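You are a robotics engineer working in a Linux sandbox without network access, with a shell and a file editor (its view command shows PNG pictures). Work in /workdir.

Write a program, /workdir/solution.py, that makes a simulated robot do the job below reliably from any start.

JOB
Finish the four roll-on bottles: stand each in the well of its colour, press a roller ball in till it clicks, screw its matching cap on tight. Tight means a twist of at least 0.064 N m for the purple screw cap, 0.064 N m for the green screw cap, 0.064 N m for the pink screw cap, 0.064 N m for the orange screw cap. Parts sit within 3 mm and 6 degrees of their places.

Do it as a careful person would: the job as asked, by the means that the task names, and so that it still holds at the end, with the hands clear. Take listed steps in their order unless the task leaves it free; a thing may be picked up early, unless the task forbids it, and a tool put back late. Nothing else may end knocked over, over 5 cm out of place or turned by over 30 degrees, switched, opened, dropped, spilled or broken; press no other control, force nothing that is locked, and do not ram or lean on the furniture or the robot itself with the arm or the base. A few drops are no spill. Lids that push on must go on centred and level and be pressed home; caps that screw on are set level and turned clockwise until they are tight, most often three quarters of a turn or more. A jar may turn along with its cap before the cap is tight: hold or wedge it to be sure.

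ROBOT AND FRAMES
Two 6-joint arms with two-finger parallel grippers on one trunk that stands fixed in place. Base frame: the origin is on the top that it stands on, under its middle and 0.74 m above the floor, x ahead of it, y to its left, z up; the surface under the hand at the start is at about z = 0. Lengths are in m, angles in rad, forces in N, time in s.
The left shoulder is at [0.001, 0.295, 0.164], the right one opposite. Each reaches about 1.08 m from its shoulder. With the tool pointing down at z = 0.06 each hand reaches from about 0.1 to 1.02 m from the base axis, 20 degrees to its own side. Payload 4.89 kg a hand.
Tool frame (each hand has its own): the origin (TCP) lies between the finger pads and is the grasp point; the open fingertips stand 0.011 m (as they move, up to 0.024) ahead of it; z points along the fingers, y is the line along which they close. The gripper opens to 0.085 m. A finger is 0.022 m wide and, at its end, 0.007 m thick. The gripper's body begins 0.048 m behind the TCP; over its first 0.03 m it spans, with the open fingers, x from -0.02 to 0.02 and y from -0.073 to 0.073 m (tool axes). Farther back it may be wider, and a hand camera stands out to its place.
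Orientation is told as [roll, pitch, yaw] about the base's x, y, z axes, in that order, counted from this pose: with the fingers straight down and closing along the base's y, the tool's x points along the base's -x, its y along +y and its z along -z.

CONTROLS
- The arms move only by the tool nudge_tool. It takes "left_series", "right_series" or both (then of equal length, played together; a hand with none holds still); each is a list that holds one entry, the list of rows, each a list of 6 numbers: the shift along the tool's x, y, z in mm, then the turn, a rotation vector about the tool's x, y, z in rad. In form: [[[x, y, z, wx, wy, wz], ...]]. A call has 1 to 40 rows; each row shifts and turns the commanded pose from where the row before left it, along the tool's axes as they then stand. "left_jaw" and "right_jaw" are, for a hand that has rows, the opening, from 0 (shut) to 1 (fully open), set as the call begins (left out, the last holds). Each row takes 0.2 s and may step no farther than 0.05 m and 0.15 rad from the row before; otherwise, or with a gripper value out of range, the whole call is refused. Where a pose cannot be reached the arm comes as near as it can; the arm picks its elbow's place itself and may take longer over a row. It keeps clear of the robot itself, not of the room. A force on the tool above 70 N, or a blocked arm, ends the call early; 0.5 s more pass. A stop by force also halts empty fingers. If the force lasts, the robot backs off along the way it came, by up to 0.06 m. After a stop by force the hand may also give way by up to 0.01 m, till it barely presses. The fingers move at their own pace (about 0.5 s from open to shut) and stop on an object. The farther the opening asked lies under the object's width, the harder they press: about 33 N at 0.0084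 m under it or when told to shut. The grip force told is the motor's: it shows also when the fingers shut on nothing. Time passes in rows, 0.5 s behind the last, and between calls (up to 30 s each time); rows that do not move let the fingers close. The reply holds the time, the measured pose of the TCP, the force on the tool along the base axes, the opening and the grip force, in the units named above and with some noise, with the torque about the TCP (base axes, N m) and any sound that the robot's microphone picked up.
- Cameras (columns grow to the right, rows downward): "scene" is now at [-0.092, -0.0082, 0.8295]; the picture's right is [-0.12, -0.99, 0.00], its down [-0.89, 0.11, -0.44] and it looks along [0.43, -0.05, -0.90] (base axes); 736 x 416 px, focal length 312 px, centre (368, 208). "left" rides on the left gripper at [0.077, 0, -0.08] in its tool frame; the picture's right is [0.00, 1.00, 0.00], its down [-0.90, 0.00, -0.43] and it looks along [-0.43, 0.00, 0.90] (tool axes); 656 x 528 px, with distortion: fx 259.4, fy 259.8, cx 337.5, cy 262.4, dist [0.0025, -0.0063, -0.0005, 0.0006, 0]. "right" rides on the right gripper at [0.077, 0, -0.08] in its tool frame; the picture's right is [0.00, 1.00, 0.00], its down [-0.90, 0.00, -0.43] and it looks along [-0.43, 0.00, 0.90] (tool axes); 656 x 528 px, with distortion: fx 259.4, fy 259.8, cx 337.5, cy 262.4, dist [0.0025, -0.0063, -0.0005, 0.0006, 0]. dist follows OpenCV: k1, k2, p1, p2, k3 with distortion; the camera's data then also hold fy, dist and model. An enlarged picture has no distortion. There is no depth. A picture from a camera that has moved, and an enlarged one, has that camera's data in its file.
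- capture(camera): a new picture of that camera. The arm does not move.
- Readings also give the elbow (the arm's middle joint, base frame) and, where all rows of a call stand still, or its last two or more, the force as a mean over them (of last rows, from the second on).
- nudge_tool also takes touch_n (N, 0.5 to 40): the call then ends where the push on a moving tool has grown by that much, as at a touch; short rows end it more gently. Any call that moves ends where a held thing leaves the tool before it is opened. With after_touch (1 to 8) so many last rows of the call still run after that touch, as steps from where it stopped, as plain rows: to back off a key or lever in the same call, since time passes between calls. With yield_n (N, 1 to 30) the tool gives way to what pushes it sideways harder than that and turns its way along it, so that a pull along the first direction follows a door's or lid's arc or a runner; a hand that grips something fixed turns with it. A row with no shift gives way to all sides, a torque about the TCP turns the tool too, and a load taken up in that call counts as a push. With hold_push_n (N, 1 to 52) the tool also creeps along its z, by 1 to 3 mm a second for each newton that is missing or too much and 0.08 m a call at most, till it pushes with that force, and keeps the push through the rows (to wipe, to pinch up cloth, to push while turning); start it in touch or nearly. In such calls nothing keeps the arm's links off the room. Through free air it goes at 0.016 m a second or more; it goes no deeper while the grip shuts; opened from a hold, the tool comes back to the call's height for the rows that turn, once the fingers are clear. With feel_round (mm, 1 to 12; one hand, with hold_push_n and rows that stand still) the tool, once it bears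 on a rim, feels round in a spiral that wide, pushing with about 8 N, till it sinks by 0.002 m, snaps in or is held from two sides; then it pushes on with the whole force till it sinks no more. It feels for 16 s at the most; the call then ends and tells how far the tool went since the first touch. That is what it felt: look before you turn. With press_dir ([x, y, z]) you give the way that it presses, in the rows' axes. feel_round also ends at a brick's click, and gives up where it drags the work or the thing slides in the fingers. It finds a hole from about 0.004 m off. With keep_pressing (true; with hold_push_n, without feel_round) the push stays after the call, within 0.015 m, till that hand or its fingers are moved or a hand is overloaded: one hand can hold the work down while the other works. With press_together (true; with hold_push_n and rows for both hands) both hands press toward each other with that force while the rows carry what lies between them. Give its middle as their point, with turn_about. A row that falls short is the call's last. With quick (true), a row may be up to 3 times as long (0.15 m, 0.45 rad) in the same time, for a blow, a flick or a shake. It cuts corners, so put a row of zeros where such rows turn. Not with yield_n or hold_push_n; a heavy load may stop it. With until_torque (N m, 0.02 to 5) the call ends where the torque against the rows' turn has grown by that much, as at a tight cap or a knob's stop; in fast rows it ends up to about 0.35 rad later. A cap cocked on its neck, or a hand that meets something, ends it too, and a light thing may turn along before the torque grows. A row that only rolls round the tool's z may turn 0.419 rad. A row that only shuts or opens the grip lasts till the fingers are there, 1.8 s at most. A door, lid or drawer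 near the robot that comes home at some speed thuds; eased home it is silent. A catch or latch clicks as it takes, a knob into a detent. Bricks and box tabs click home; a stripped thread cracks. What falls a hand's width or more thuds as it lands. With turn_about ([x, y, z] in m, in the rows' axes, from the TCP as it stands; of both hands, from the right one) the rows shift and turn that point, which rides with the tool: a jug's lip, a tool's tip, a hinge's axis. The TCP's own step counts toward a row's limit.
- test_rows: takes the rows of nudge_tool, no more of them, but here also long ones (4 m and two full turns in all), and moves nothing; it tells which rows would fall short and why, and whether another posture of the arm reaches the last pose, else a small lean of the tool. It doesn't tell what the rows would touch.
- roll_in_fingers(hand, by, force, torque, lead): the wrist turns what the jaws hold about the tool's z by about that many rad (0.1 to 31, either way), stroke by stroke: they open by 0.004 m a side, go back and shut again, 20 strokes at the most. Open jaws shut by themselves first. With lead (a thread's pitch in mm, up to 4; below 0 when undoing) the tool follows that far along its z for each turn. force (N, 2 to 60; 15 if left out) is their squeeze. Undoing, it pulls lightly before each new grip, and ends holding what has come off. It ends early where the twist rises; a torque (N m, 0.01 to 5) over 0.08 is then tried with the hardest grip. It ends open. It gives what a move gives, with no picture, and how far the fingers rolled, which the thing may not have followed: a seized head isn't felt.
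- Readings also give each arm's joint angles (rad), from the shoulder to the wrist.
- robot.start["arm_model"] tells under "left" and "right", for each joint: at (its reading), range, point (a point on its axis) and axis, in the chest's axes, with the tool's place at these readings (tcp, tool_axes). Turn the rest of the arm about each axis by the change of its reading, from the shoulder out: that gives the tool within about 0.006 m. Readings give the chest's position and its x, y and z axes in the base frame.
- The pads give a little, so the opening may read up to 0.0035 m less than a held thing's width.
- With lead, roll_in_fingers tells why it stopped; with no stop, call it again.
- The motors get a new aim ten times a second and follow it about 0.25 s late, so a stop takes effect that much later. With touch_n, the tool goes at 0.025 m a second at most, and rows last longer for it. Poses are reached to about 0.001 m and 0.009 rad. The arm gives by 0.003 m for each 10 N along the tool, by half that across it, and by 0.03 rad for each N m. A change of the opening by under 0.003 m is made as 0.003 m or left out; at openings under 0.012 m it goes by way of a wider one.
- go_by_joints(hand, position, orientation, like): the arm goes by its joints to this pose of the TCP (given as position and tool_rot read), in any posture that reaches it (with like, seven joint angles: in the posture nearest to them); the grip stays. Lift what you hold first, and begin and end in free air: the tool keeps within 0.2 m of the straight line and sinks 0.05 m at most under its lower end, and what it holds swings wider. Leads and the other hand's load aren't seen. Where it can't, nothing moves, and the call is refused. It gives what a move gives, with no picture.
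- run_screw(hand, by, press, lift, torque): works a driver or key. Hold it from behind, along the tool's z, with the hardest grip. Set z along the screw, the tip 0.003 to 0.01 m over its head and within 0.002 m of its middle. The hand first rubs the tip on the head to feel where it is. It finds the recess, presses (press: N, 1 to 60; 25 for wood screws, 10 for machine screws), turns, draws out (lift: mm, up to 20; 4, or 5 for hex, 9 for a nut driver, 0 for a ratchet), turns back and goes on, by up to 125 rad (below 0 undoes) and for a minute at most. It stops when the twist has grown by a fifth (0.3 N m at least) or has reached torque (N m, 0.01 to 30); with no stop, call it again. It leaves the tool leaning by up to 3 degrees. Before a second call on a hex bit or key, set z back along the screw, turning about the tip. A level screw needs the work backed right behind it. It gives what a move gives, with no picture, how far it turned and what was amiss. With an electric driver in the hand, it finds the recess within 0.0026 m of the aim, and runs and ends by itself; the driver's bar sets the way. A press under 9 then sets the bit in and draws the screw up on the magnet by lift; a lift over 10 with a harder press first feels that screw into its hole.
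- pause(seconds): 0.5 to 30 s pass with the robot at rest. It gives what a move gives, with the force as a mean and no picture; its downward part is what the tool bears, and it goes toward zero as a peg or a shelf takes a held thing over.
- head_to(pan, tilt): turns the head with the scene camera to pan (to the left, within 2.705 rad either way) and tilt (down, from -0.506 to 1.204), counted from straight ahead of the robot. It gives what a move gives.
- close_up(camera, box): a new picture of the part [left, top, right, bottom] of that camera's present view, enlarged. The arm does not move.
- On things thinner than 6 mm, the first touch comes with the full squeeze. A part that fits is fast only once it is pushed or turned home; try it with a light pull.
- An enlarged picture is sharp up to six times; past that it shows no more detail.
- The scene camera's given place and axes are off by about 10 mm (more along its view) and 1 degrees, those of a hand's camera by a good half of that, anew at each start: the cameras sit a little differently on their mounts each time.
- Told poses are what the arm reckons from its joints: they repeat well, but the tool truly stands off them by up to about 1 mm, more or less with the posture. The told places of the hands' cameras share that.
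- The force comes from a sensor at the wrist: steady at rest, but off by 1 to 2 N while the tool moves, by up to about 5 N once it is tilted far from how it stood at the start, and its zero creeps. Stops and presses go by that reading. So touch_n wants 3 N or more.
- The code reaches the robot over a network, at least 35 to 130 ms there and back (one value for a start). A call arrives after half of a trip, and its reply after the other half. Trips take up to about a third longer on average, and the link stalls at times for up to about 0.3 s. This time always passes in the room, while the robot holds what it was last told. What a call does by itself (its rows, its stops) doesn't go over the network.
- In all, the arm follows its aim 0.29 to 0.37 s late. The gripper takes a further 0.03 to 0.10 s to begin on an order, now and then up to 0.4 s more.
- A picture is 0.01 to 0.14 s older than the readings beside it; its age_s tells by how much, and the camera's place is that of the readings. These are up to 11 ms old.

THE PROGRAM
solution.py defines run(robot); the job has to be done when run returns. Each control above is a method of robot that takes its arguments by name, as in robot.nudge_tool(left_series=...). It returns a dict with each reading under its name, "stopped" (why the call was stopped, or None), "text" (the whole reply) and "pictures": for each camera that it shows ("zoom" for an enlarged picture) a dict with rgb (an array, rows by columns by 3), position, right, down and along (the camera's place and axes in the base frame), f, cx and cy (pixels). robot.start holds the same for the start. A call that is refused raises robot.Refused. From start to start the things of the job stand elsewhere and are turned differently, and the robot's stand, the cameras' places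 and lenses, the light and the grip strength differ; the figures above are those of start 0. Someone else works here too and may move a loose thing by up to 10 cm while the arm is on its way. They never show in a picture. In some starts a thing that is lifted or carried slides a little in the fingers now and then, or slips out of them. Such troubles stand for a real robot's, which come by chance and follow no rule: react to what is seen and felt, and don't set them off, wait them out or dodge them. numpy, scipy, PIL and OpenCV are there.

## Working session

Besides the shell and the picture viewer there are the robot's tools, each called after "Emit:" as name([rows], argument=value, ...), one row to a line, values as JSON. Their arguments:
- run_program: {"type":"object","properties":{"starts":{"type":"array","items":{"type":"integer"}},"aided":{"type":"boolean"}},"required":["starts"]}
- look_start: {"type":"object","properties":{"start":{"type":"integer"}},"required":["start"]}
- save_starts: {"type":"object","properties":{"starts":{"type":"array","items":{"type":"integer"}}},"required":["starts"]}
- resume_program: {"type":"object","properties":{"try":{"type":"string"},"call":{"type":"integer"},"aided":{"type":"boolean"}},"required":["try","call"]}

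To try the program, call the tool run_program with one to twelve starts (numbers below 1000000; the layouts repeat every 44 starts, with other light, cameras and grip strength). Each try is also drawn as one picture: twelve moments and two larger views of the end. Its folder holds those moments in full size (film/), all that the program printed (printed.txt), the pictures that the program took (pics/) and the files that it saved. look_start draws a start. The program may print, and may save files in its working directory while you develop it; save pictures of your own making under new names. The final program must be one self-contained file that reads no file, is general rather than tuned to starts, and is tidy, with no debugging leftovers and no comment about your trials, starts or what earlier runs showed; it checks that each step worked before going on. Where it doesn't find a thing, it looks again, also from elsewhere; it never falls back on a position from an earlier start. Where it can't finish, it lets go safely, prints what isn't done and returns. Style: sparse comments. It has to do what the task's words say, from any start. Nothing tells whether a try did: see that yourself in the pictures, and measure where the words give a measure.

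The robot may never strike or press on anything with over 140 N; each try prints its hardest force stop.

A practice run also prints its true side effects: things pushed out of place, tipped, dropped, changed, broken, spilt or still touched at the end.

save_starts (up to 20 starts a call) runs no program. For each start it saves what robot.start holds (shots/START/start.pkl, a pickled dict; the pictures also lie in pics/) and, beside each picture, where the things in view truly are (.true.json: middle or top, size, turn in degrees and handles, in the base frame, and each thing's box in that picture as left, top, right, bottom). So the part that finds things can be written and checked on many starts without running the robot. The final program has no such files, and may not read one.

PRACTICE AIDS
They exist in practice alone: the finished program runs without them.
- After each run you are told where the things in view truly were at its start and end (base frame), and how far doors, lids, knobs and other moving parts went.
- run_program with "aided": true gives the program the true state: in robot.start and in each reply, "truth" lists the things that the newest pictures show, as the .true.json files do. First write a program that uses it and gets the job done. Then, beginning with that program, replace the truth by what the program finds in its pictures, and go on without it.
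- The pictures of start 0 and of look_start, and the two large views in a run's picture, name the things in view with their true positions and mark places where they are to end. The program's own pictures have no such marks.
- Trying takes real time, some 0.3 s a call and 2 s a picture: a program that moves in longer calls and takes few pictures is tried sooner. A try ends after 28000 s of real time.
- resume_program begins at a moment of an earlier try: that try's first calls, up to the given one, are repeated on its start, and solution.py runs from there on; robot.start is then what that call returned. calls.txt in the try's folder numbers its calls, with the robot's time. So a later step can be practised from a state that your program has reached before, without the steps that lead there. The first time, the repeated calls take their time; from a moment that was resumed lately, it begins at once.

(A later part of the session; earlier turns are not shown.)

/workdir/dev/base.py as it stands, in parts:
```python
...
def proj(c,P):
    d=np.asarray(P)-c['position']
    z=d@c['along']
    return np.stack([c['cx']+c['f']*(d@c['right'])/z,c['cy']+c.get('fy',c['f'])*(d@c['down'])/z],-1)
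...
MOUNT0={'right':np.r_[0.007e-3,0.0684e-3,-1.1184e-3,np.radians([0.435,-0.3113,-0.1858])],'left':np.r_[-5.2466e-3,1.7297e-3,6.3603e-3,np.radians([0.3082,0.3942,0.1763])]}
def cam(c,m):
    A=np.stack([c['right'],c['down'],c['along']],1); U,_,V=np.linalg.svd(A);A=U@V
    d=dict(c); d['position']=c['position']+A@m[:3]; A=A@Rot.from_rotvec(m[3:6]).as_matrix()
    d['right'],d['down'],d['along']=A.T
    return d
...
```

View /workdir/dev/m.png

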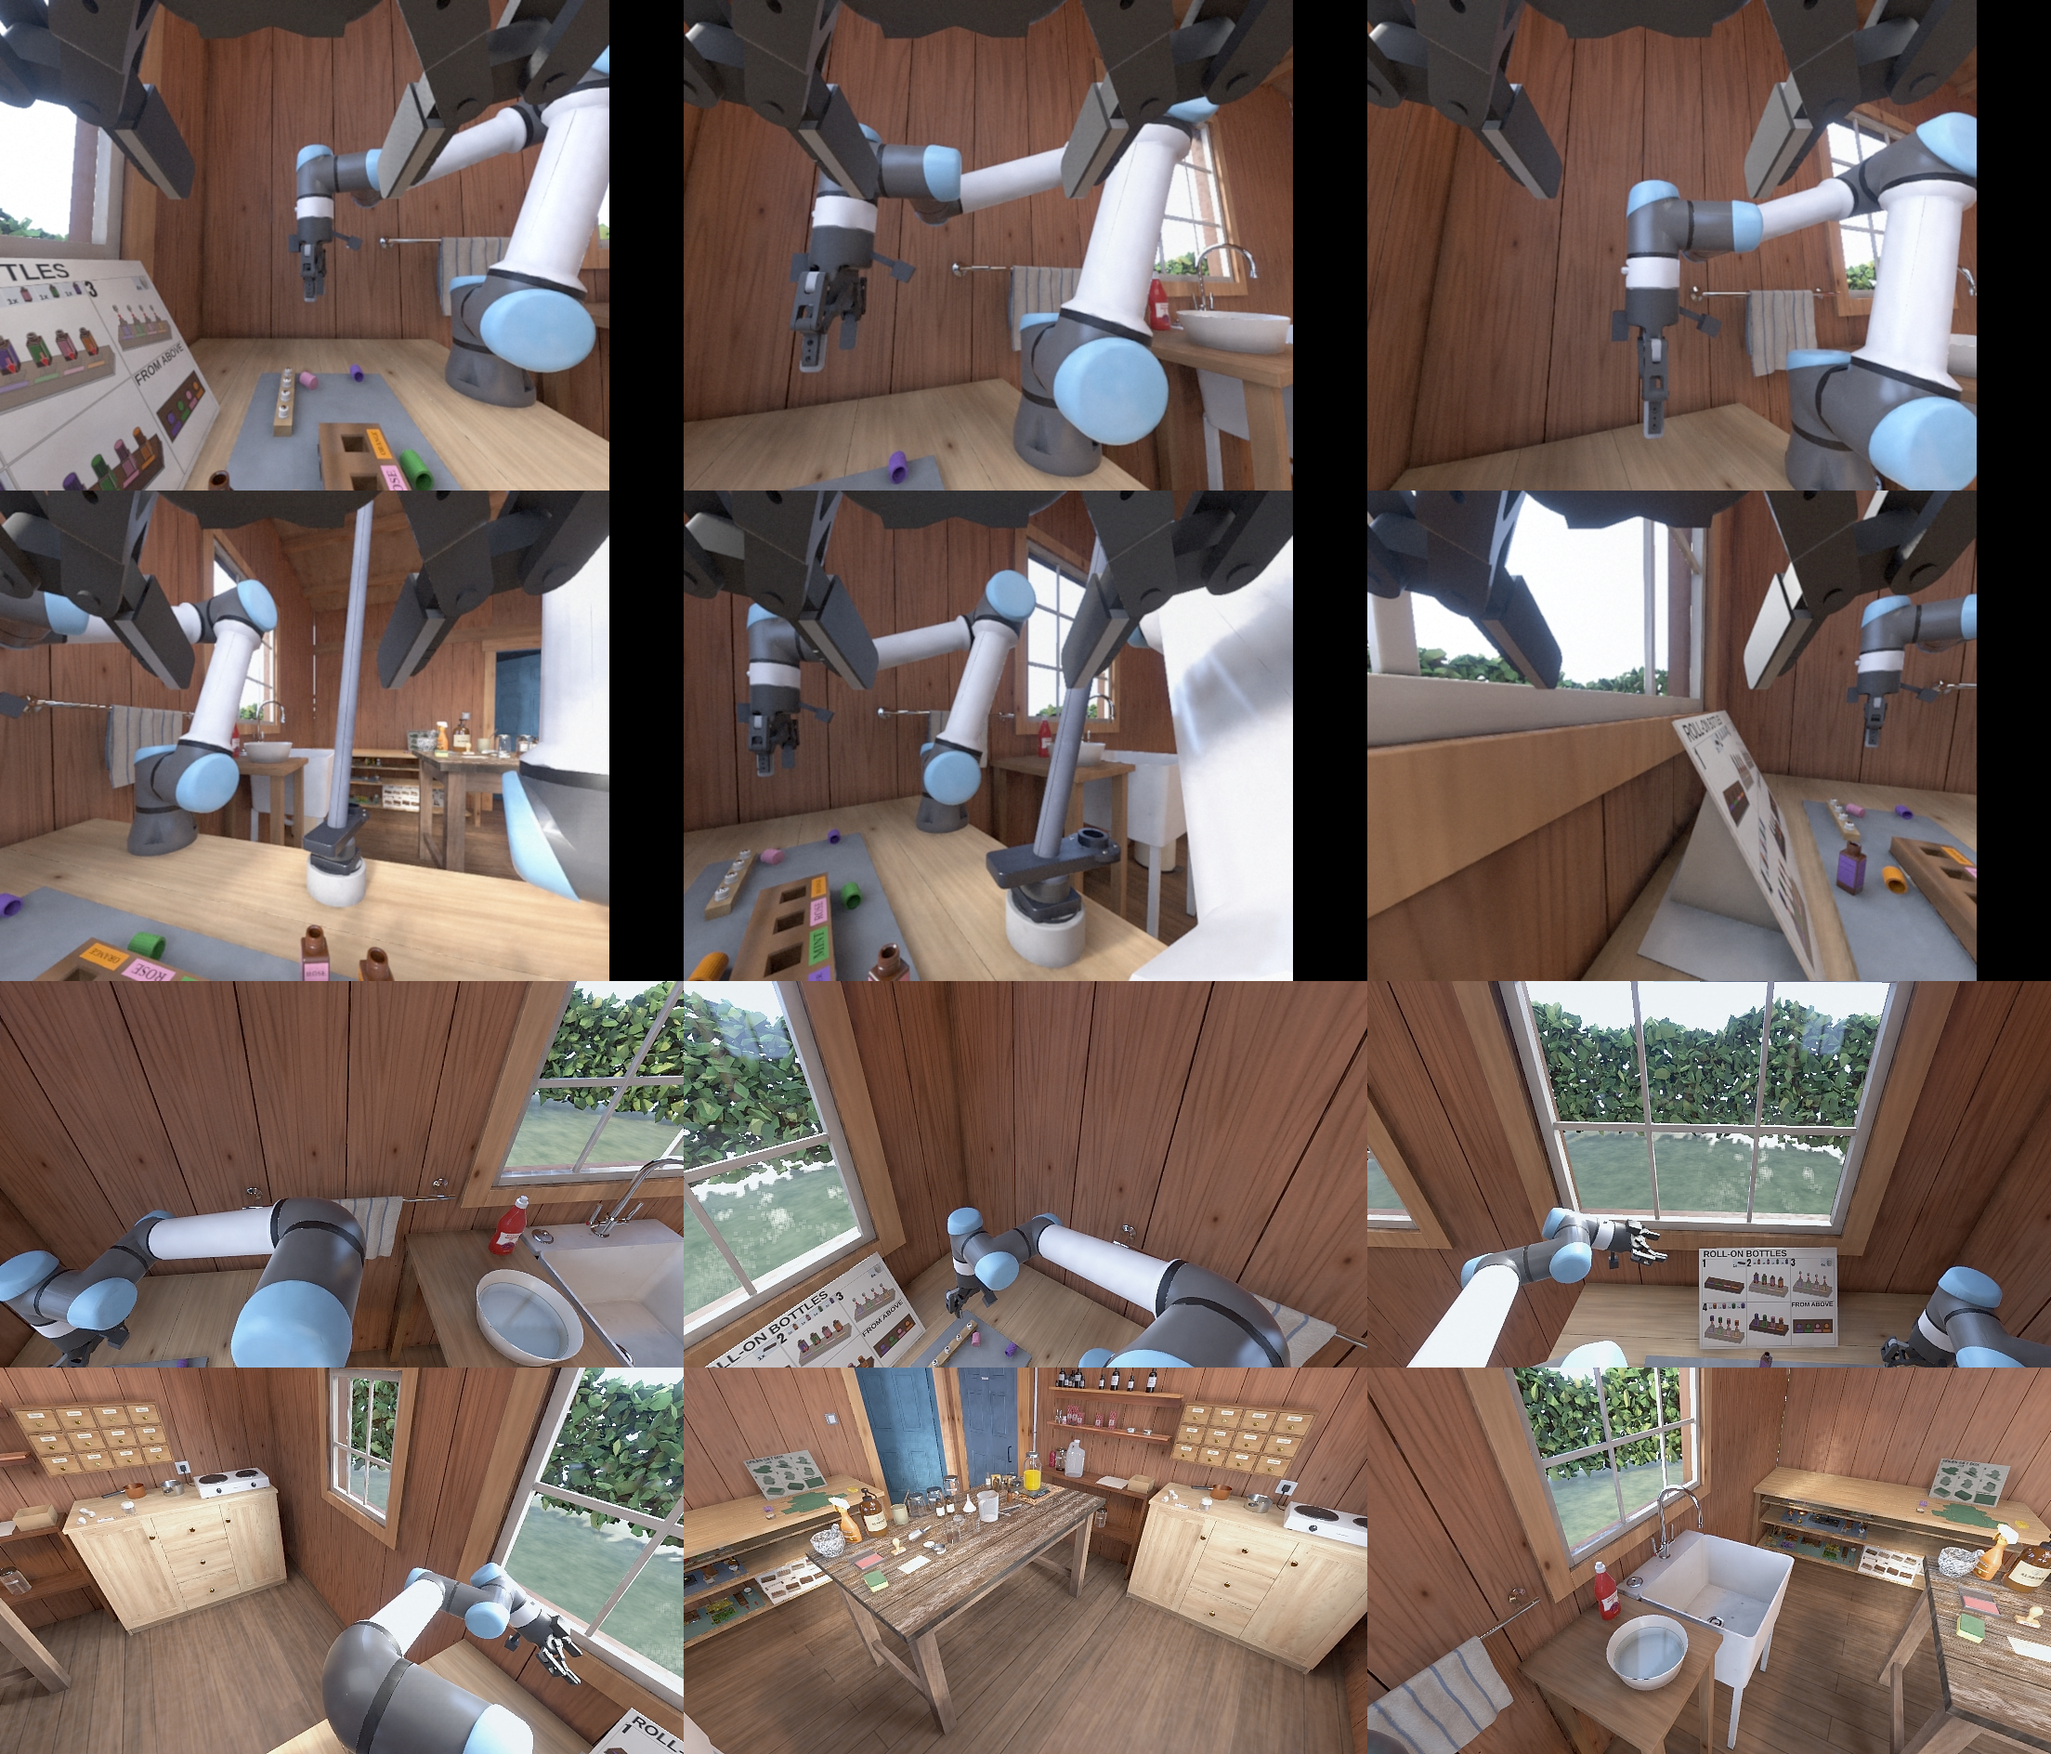

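```bash
cd /workdir; cat > dev/g3.py <<'E'
import sys; sys.path.insert(0,'dev')
from base import *
np.set_printoptions(suppress=True,precision=3,linewidth=200)
L=pickle.load(open('runs/011_start0/geo.pkl','rb'))
a=np.radians(-75.3);u=np.array([np.cos(a),np.sin(a),0]);v=np.array([-u[1],u[0],0]);o=np.array([.294,-.034,0]);A=np.stack([u,v,[0,0,1]],1)
C=[cam(c,MOUNT0['left']) if h=='left' else c for h,c in L]
def box(lo,hi):
    import itertools
    P=np.array(list(itertools.product(*zip(lo,hi))));return [(P[i],P[j]) for i in range(8) for j in range(i) if bin(i^j).count('1')==1]
def circ(c,r):
    t=np.linspace(0,2*np.pi,25);P=np.array(c)+r*np.stack([np.cos(t),np.sin(t),0*t],1);return list(zip(P[:-1],P[1:]))
B=lambda E:[(o+A@p,o+A@q) for p,q in E]
E=B(box([.56,-.75,.22],[.66,-.19,.30]))+B(box([-.63,-.38,-.001],[.63,.42,0]))+B(box([-.35,-.115,0],[.35,.155,.012]))+B(box([-.7,.42,.17],[.47,.45,.27]))
E+=circ([0,0,0],.05)+circ([0,0,.05],.05)+box([-.09,-.03,.085],[.075,.03,.115])+circ([0,0,.2],.017)+circ([0,0,.4],.017)+circ([0,0,.6],.017)
la=np.radians(-72);lu=np.array([np.cos(la),np.sin(la),0]);lv=np.array([-lu[1],lu[0],0]);lo=np.array([.576,.033,0])
P=[lo+lu*x+lv*y+[0,0,z] for x,y,z in[(-.21,-.0965,0),(.21,-.0965,0),(.21,.0965,.265),(-.21,.0965,.265)]];E+=list(zip(P,P[1:]+P[:1]))
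ims=[]
for c in C[:6]:
    im=(255*(cv2.resize(c['rgb'][...,::-1],None,fx=1.1,fy=1.1)/255.)**.7).astype(np.uint8)
    for p,q in E:
        S=p+np.linspace(0,1,30)[:,None]*(q-p);S=S[(S-c['position'])@c['along']>.05]
        if len(S)>1: cv2.polylines(im,[(proj(c,S)*1.1).astype(np.int32)],False,(0,255,0))
    ims.append(im[::-1,::-1])
cv2.imwrite('dev/m.png',np.vstack([np.hstack(ims[:3]),np.hstack(ims[3:])]))
def ray(i,x,y):
    x=x/.9384-i%3*736;y=y/.9384-[0,528,1056,1472][i//3];c=C[i]
    if i<6:x,y=656-x,528-y
    d=c['along']+c['right']*(x-c['cx'])/c['f']+c['down']*(y-c['cy'])/c['f'];return c['position'],d/np.linalg.norm(d)
def tri(*o_):
    M=0;b=0
    for k in o_:
        p,d=ray(*k);Q=np.eye(3)-np.outer(d,d);M=M+Q;b=b+Q@p
    return (np.linalg.solve(M,b)-o)@A
print(tri((0,388,245),(1,966,272),(2,1712,297),(4,890,720),(6,257,1205),(7,1139,1243)))
print('towel',tri((0,445,241),(1,1023,271),(2,1767,294),(3,112,712)))
print('bar end',tri((6,459,1208),(11,1556,1618),(4,1020,722)),tri((6,445,1195),(11,1533,1610),(4,1016,724)))
E
python3 dev/g3.py
```

```text
[ 0.653 -0.234  0.335]
towel [ 0.585 -0.398  0.342]
bar end [ 0.588 -0.824  0.338] [ 0.649 -0.818  0.339]
```

View /workdir/dev/m.png

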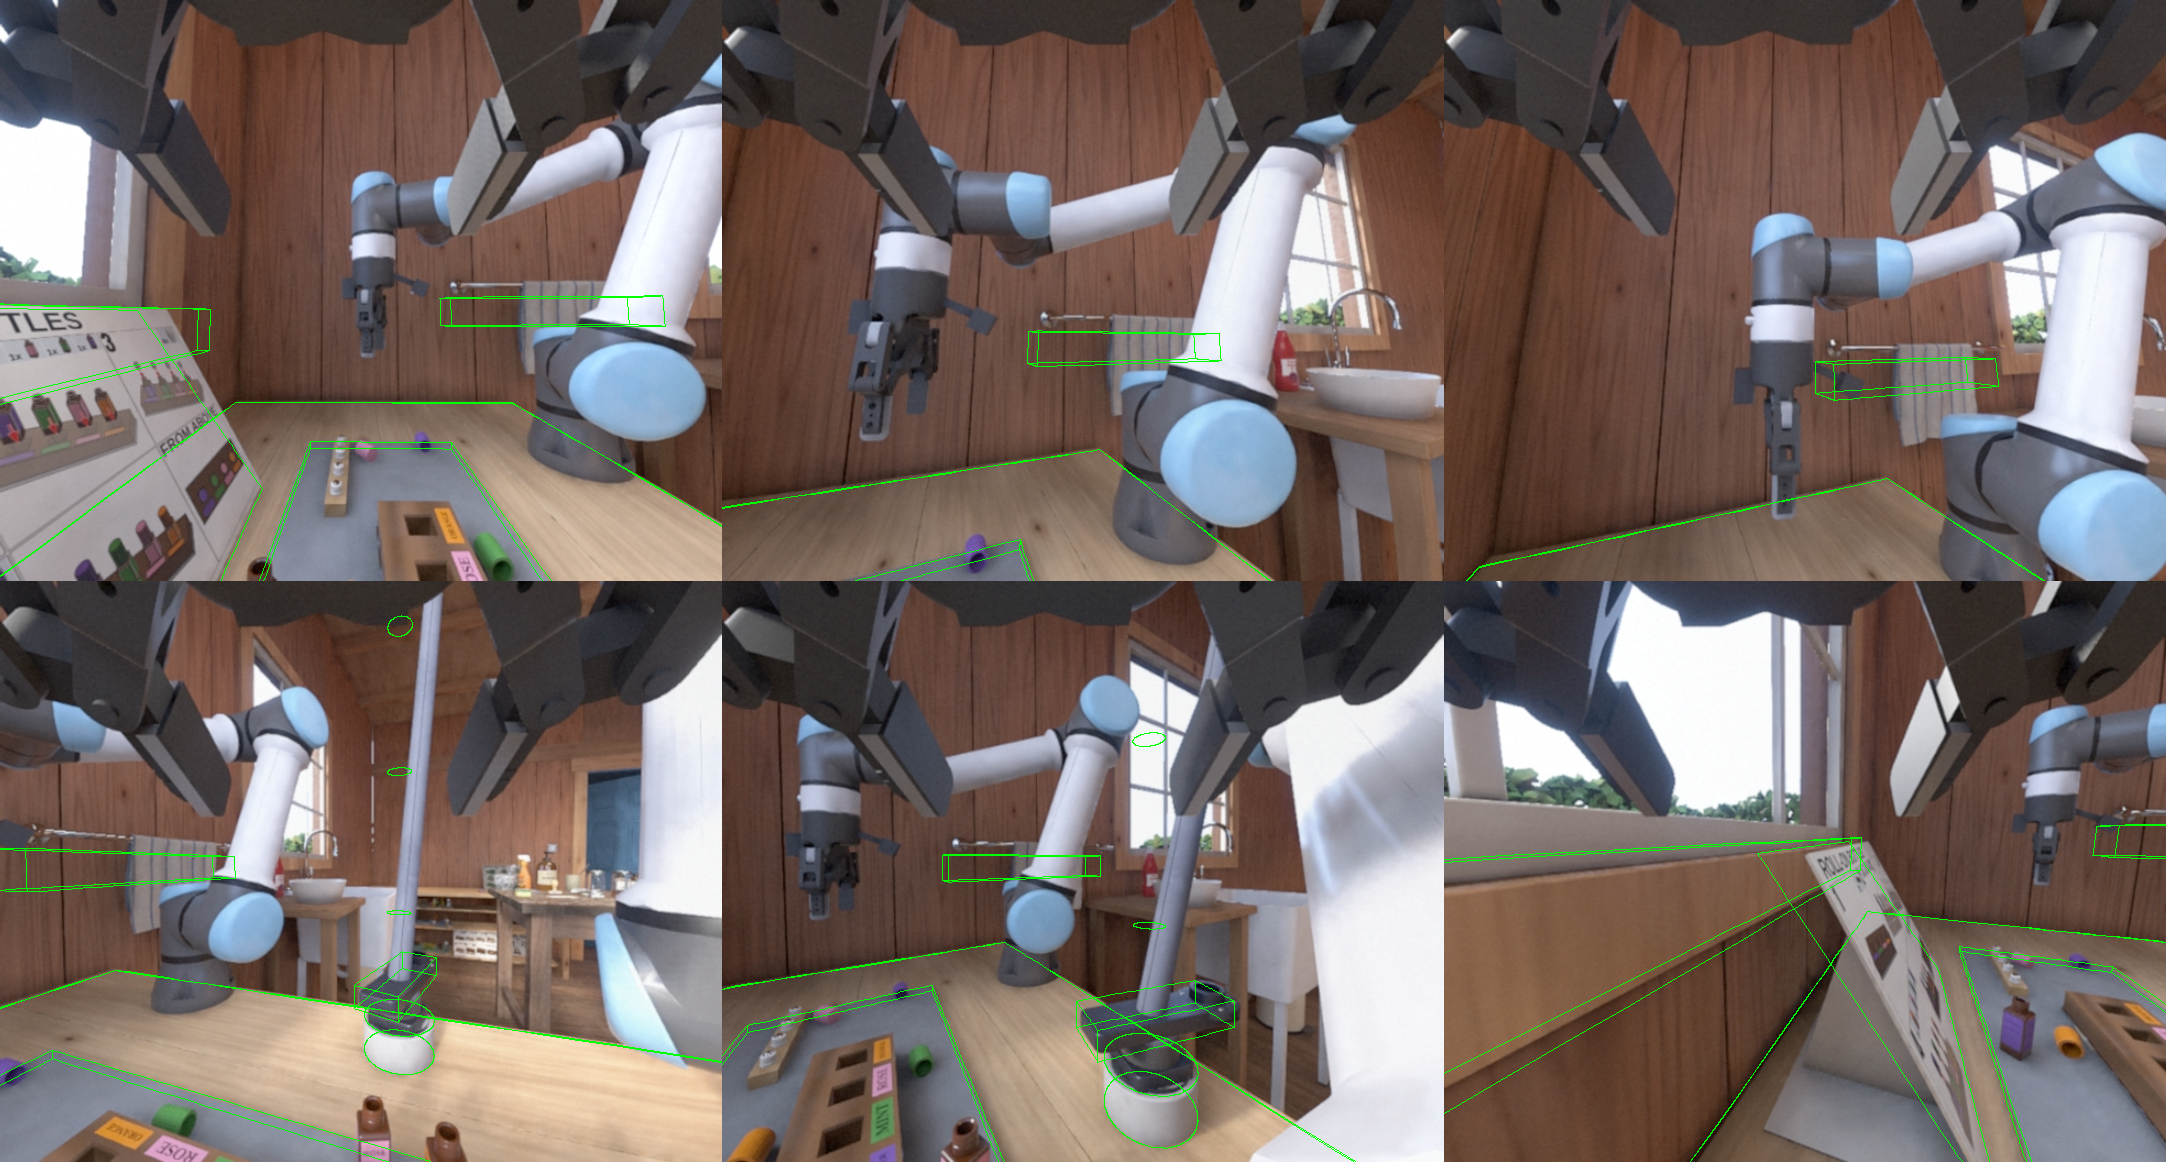

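```bash
cd /workdir; ls -la . dev runs; cat dev/base.py; cat dev/kin.py
```

```text
.:
total 40
drwxr-xr-x  7 agent agent 4096 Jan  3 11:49 .
drwxr-xr-x 22 root  root  4096 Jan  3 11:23 ..
drwxr-xr-x  2 agent agent 4096 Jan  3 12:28 dev
drwxr-xr-x  2 agent agent 4096 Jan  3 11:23 pics
drwxr-xr-x  9 agent agent 4096 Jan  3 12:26 runs
drwxr-xr-x 51 agent agent 4096 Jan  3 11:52 shots
-rw-r--r--  1 agent agent 5832 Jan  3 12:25 solution.py
drwxr-xr-x  3 agent agent 4096 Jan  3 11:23 start0
-rw-r--r--  1 agent agent  490 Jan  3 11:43 stats_.py

dev:
total 3740
drwxr-xr-x 2 agent agent    4096 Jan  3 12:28 .
drwxr-xr-x 7 agent agent    4096 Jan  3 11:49 ..
-rw-r--r-- 1 agent agent    4978 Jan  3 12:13 base.py
-rw-r--r-- 1 agent agent     847 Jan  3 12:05 c1.py
-rw-r--r-- 1 agent agent    4036 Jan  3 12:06 c2.py
-rw-r--r-- 1 agent agent    1340 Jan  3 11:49 e1.py
-rw-r--r-- 1 agent agent    1323 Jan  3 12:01 e2.py
-rw-r--r-- 1 agent agent    2205 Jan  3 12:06 e3.py
-rw-r--r-- 1 agent agent    1662 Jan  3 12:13 e4.py
-rw-r--r-- 1 agent agent    1807 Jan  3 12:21 e5.py
-rw-r--r-- 1 agent agent     854 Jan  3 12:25 e6.py
-rw-r--r-- 1 agent agent    1028 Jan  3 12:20 g1.py
-rw-r--r-- 1 agent agent     528 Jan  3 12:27 g2.py
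-rw-r--r-- 1 agent agent    2294 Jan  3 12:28 g3.py
-rw-r--r-- 1 agent agent     932 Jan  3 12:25 k1.py
-rw-r--r-- 1 agent agent    2167 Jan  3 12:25 kin.py
-rw-r--r-- 1 agent agent   67619 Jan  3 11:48 lay0.png
-rw-r--r-- 1 agent agent   71949 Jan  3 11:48 lay1.png
-rw-r--r-- 1 agent agent   55359 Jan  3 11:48 lay2.png
-rw-r--r-- 1 agent agent    1545 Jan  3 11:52 lay2.py
-rw-r--r-- 1 agent agent    2344 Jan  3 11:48 layouts.py
-rw-r--r-- 1 agent agent 3539254 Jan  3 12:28 m.png
-rw-r--r-- 1 agent agent     543 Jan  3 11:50 mont.py
-rw-r--r-- 1 agent agent    1257 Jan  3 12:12 room.py

runs:
total 36
drwxr-xr-x 9 agent agent 4096 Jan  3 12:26 .
drwxr-xr-x 7 agent agent 4096 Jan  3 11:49 ..
drwxr-xr-x 3 agent agent 4096 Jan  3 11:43 002_start1
drwxr-xr-x 4 agent agent 4096 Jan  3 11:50 005_start0
drwxr-xr-x 4 agent agent 4096 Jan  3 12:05 007_start0
drwxr-xr-x 4 agent agent 4096 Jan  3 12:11 008_start0
drwxr-xr-x 4 agent agent 4096 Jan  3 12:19 009_start0
drwxr-xr-x 4 agent agent 4096 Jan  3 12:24 010_start0
drwxr-xr-x 4 agent agent 4096 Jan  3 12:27 011_start0
import time, pickle
import numpy as np, cv2
from scipy.spatial.transform import Rotation as Rot
R0=np.diag([-1.,1,-1])
def rpy(r,p,y): return Rot.from_euler('xyz',[r,p,y]).as_matrix()@R0
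class Bot:
    def __init__(s,robot):
        s.r=robot; s.last=robot.start; s.n=0
    def call(s,name,**k):
        t=time.time()
        s.last=getattr(s.r,name)(**k); s.n+=1
        print('#',s.n,name,'real',round(time.time()-t,2),'t',s.last.get('t'),'pics',list(s.last.get('pictures',{})),'stopped',s.last['stopped'])
        if 'left_position' in s.last: s.state=s.last
        return s.last
    @property
    def st(s): return getattr(s,'state',s.r.start)
    def pose(s,h): return np.array(s.st[h+'_position']), rpy(*s.st[h+'_tool_rot'])
    def rows(s,p,R,way,step=0.04,turn=0.13):
        rows=[]
        for q,Q in way:
            q=np.array(q,float)
            rv=Rot.from_matrix(R.T@Q).as_rotvec()
            n=max(1,int(np.ceil(max(np.linalg.norm(q-p)/step,np.linalg.norm(rv)/turn))))
            for i in range(n):
                Ri=R@Rot.from_rotvec(rv*i/n).as_matrix()
                rows.append([float(v) for v in np.r_[Ri.T@(q-p)/n*1000,rv/n]])
            p,R=q,Q
        return rows
    def move(s,h,*way,jaw=None,step=0.04,turn=0.13,**k):
        rows=s.rows(*s.pose(h),way,step,turn)
        if jaw is not None: k[h+'_jaw']=min(1,jaw/0.085)
        for i in range(0,len(rows),40):
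            o=s.call('nudge_tool',**{h+'_series':[rows[i:i+40]]},**k)
            if o['stopped']: break
        p,R=s.pose(h)
        print('   err mm',np.round((p-way[-1][0])*1000,1),'rot',np.round(Rot.from_matrix(R@way[-1][1].T).as_rotvec(),4),'F',o[h+'_force'],'T',o[h+'_ft_torque'],'w',o[h+'_width'],o[h+'_gripper_force'])
        return o
    def jaw(s,h,w,n=1):
        o=s.call('nudge_tool',**{h+'_series':[[[0]*6]*n],h+'_jaw':min(1,w/0.085)})
        print('   F',o[h+'_force'],'w',o[h+'_width'],o[h+'_gripper_force'])
        return o
def proj(c,P):
    d=np.asarray(P)-c['position']
    z=d@c['along']
    return np.stack([c['cx']+c['f']*(d@c['right'])/z,c['cy']+c.get('fy',c['f'])*(d@c['down'])/z],-1)
def zoom(b,cam,c,P,half):
    u,v=proj(c,P)
    return b.call('close_up',camera=cam,box=[int(u-half),int(v-half),int(u+half),int(v+half)])['pictures']['zoom']
def find(T,name): return [t for t in T if name in t['name']]
def down(b,h,d,n=4,step=0.002,**k):
    p,R=b.pose(h)
    o=b.move(h,(p-[0,0,d],R),step=step,touch_n=n,**k)
    print('   at',o[h+'_position'],[l for l in o['text'].split('\n') if not l.startswith(('left','right','chest','head','t:'))],[k for k in o if not k.startswith(('left','right'))])
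    return o
def fine(b,h,p,R):
    b.move(h,(np.array(p),R)); b.move(h,(np.array(p),R))
def say(o): print('   SAY',[l for l in o['text'].split('\n') if not l.startswith(('left','right','chest','head'))])
def lookat(P,d,az,el):
    # tool pose whose camera, d away at bearing az and elevation el, sees P above the fingers
    ray=-np.array([np.cos(az)*np.cos(el),np.sin(az)*np.cos(el),np.sin(el)])
    R=rpy(0,0,az+np.pi)@Rot.from_rotvec([0,-(np.pi/2-el)+0.2,0]).as_matrix()
    return np.array(P)-ray*d-R@[0.077,0,-0.08],R
def snap(b,h,P,half=50):
    c=b.call('capture',camera=h)['pictures'][h]
    return zoom(b,h,c,P,half)
def tcpshot(b,h): return b.call('close_up',camera=h,box=[270,230,405,345])['pictures']['zoom']
from scipy.optimize import least_squares
MOUNT0={'right':np.r_[0.007e-3,0.0684e-3,-1.1184e-3,np.radians([0.435,-0.3113,-0.1858])],'left':np.r_[-5.2466e-3,1.7297e-3,6.3603e-3,np.radians([0.3082,0.3942,0.1763])]}
def cam(c,m):
    A=np.stack([c['right'],c['down'],c['along']],1); U,_,V=np.linalg.svd(A);A=U@V
    d=dict(c); d['position']=c['position']+A@m[:3]; A=A@Rot.from_rotvec(m[3:6]).as_matrix()
    d['right'],d['down'],d['along']=A.T
    return d
def cmask(rgb,k):
    hsv=cv2.cvtColor(cv2.GaussianBlur(rgb,(0,0),1),cv2.COLOR_RGB2HSV);H,S,Vv=[hsv[...,i].astype(int) for i in range(3)]
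    return {'purple':(H>122)&(H<145)&(S>100),'green':(H>40)&(H<75)&(S>80),'pink':(H>145)&(H<178)&(S>60),'orange':(H>6)&(H<22)&(S>180)}[k]
DIRS=np.stack([np.cos(np.arange(48)*np.pi/24),np.sin(np.arange(48)*np.pi/24)],1)
def cyl(p,ax,r=.012,l=.031):
    e=np.cross(ax,[0.3,0.2,1.]);e/=np.linalg.norm(e);f=np.cross(ax,e);t=np.arange(64)*np.pi/32
    ring=r*(np.cos(t)[:,None]*e+np.sin(t)[:,None]*f)
    return np.r_[p+ring+ax*l/2,p+ring-ax*l/2]
def capfit(c,k,p0):
    q=proj(c,p0)
    cs=[x[:,0]+.5 for x in cv2.findContours(cmask(c['rgb'],k).astype(np.uint8),0,1)[0] if cv2.contourArea(x)>500]
    C=min(cs,key=lambda x:np.linalg.norm(x.mean(0)-q)); h=(C@DIRS.T).max(0)+.5
    f=lambda x:(proj(c,cyl(np.r_[x[:2],p0[2]],np.array([np.cos(x[2]),np.sin(x[2]),0])))@DIRS.T).max(0)-h
    s=min((least_squares(f,np.r_[p0[:2],a],loss='soft_l1',x_scale=[.001,.001,.1]) for a in(0,.8,1.6,2.4)),key=lambda s:s.cost)
    print('capfit',s.x,np.median(abs(s.fun)),np.median(s.fun))
    return np.r_[s.x[:2],p0[2]],s.x[2]
def yt(yaw,tilt): return rpy(0,tilt,yaw)
import numpy as np
UP = np.array([0.0, 0.0, 1.0])
SIDE = {"left": 1, "right": -1}
Q_LOW = np.array([-2.967, -1.658, 0.035, -1.152, -2.967, -3.054])
Q_HIGH = np.array([2.967, 1.955, 2.862, 4.765, 2.967, 3.054])
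def wrap(a): return (a + np.pi) % (2 * np.pi) - np.pi
def base_of(hand): return np.array([0.06, 0.42 * SIDE[hand], 0.164])
def plane_axes(hand, heading):
    c, s, o = np.cos(heading), np.sin(heading), np.zeros_like(heading)
    return np.stack([c, s, o], -1), SIDE[hand] * np.stack([s, -c, o], -1)
def chain(hand, q):
    e, n = plane_axes(hand, -SIDE[hand] * q[..., 0])
    a, b, c, tilt, spin = (q[..., i, None] for i in range(1, 6))
    shoulder = base_of(hand) + 0.138 * n
    elbow = shoulder + 0.425 * (np.sin(a) * e + np.cos(a) * UP)
    wrist1 = elbow - 0.131 * n + 0.392 * (np.sin(a + b) * e + np.cos(a + b) * UP)
    dip = a + b - c
    link = np.cos(dip) * e - np.sin(dip) * UP
    wrist3 = wrist1 + 0.127 * n + 0.1 * link
    z = np.cos(tilt) * n - np.sin(tilt) * (np.sin(dip) * e + np.cos(dip) * UP)
    x = -np.cos(spin) * link + SIDE[hand] * np.sin(spin) * np.cross(z, link)
    return wrist3 + 0.242 * z, np.stack([x, np.cross(z, x), z], -1), (n, shoulder, elbow, wrist1, link, wrist3)
def joints_for(hand, p, R):
    z = R[..., 2]
    w = p - 0.242 * z - base_of(hand)
    with np.errstate(invalid="ignore"):
        reach = np.sqrt(w[..., 0] ** 2 + w[..., 1] ** 2 - 0.134 ** 2)
        heading = wrap(np.arctan2(w[..., 1], w[..., 0]) + SIDE[hand] * np.arctan2(0.134, reach))
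        e, n = plane_axes(hand, heading)
        tilt = np.arccos((z * n).sum(-1))
        dip = np.arctan2(-(z * e).sum(-1), -z[..., 2])
        out, high = reach - 0.1 * np.cos(dip), w[..., 2] + 0.1 * np.sin(dip)
        b = np.arccos((out ** 2 + high ** 2 - 0.425 ** 2 - 0.392 ** 2) / (2 * 0.425 * 0.392))
        a = np.arctan2(out, high) - np.arctan2(0.392 * np.sin(b), 0.425 + 0.392 * np.cos(b))
        link = np.cos(dip)[..., None] * e - np.sin(dip)[..., None] * UP
        spin = np.arctan2(SIDE[hand] * (R[..., 0] * np.cross(z, link)).sum(-1), -(R[..., 0] * link).sum(-1))
    return np.stack([-SIDE[hand] * heading, a, b, a + b - dip, tilt, spin], -1)
```

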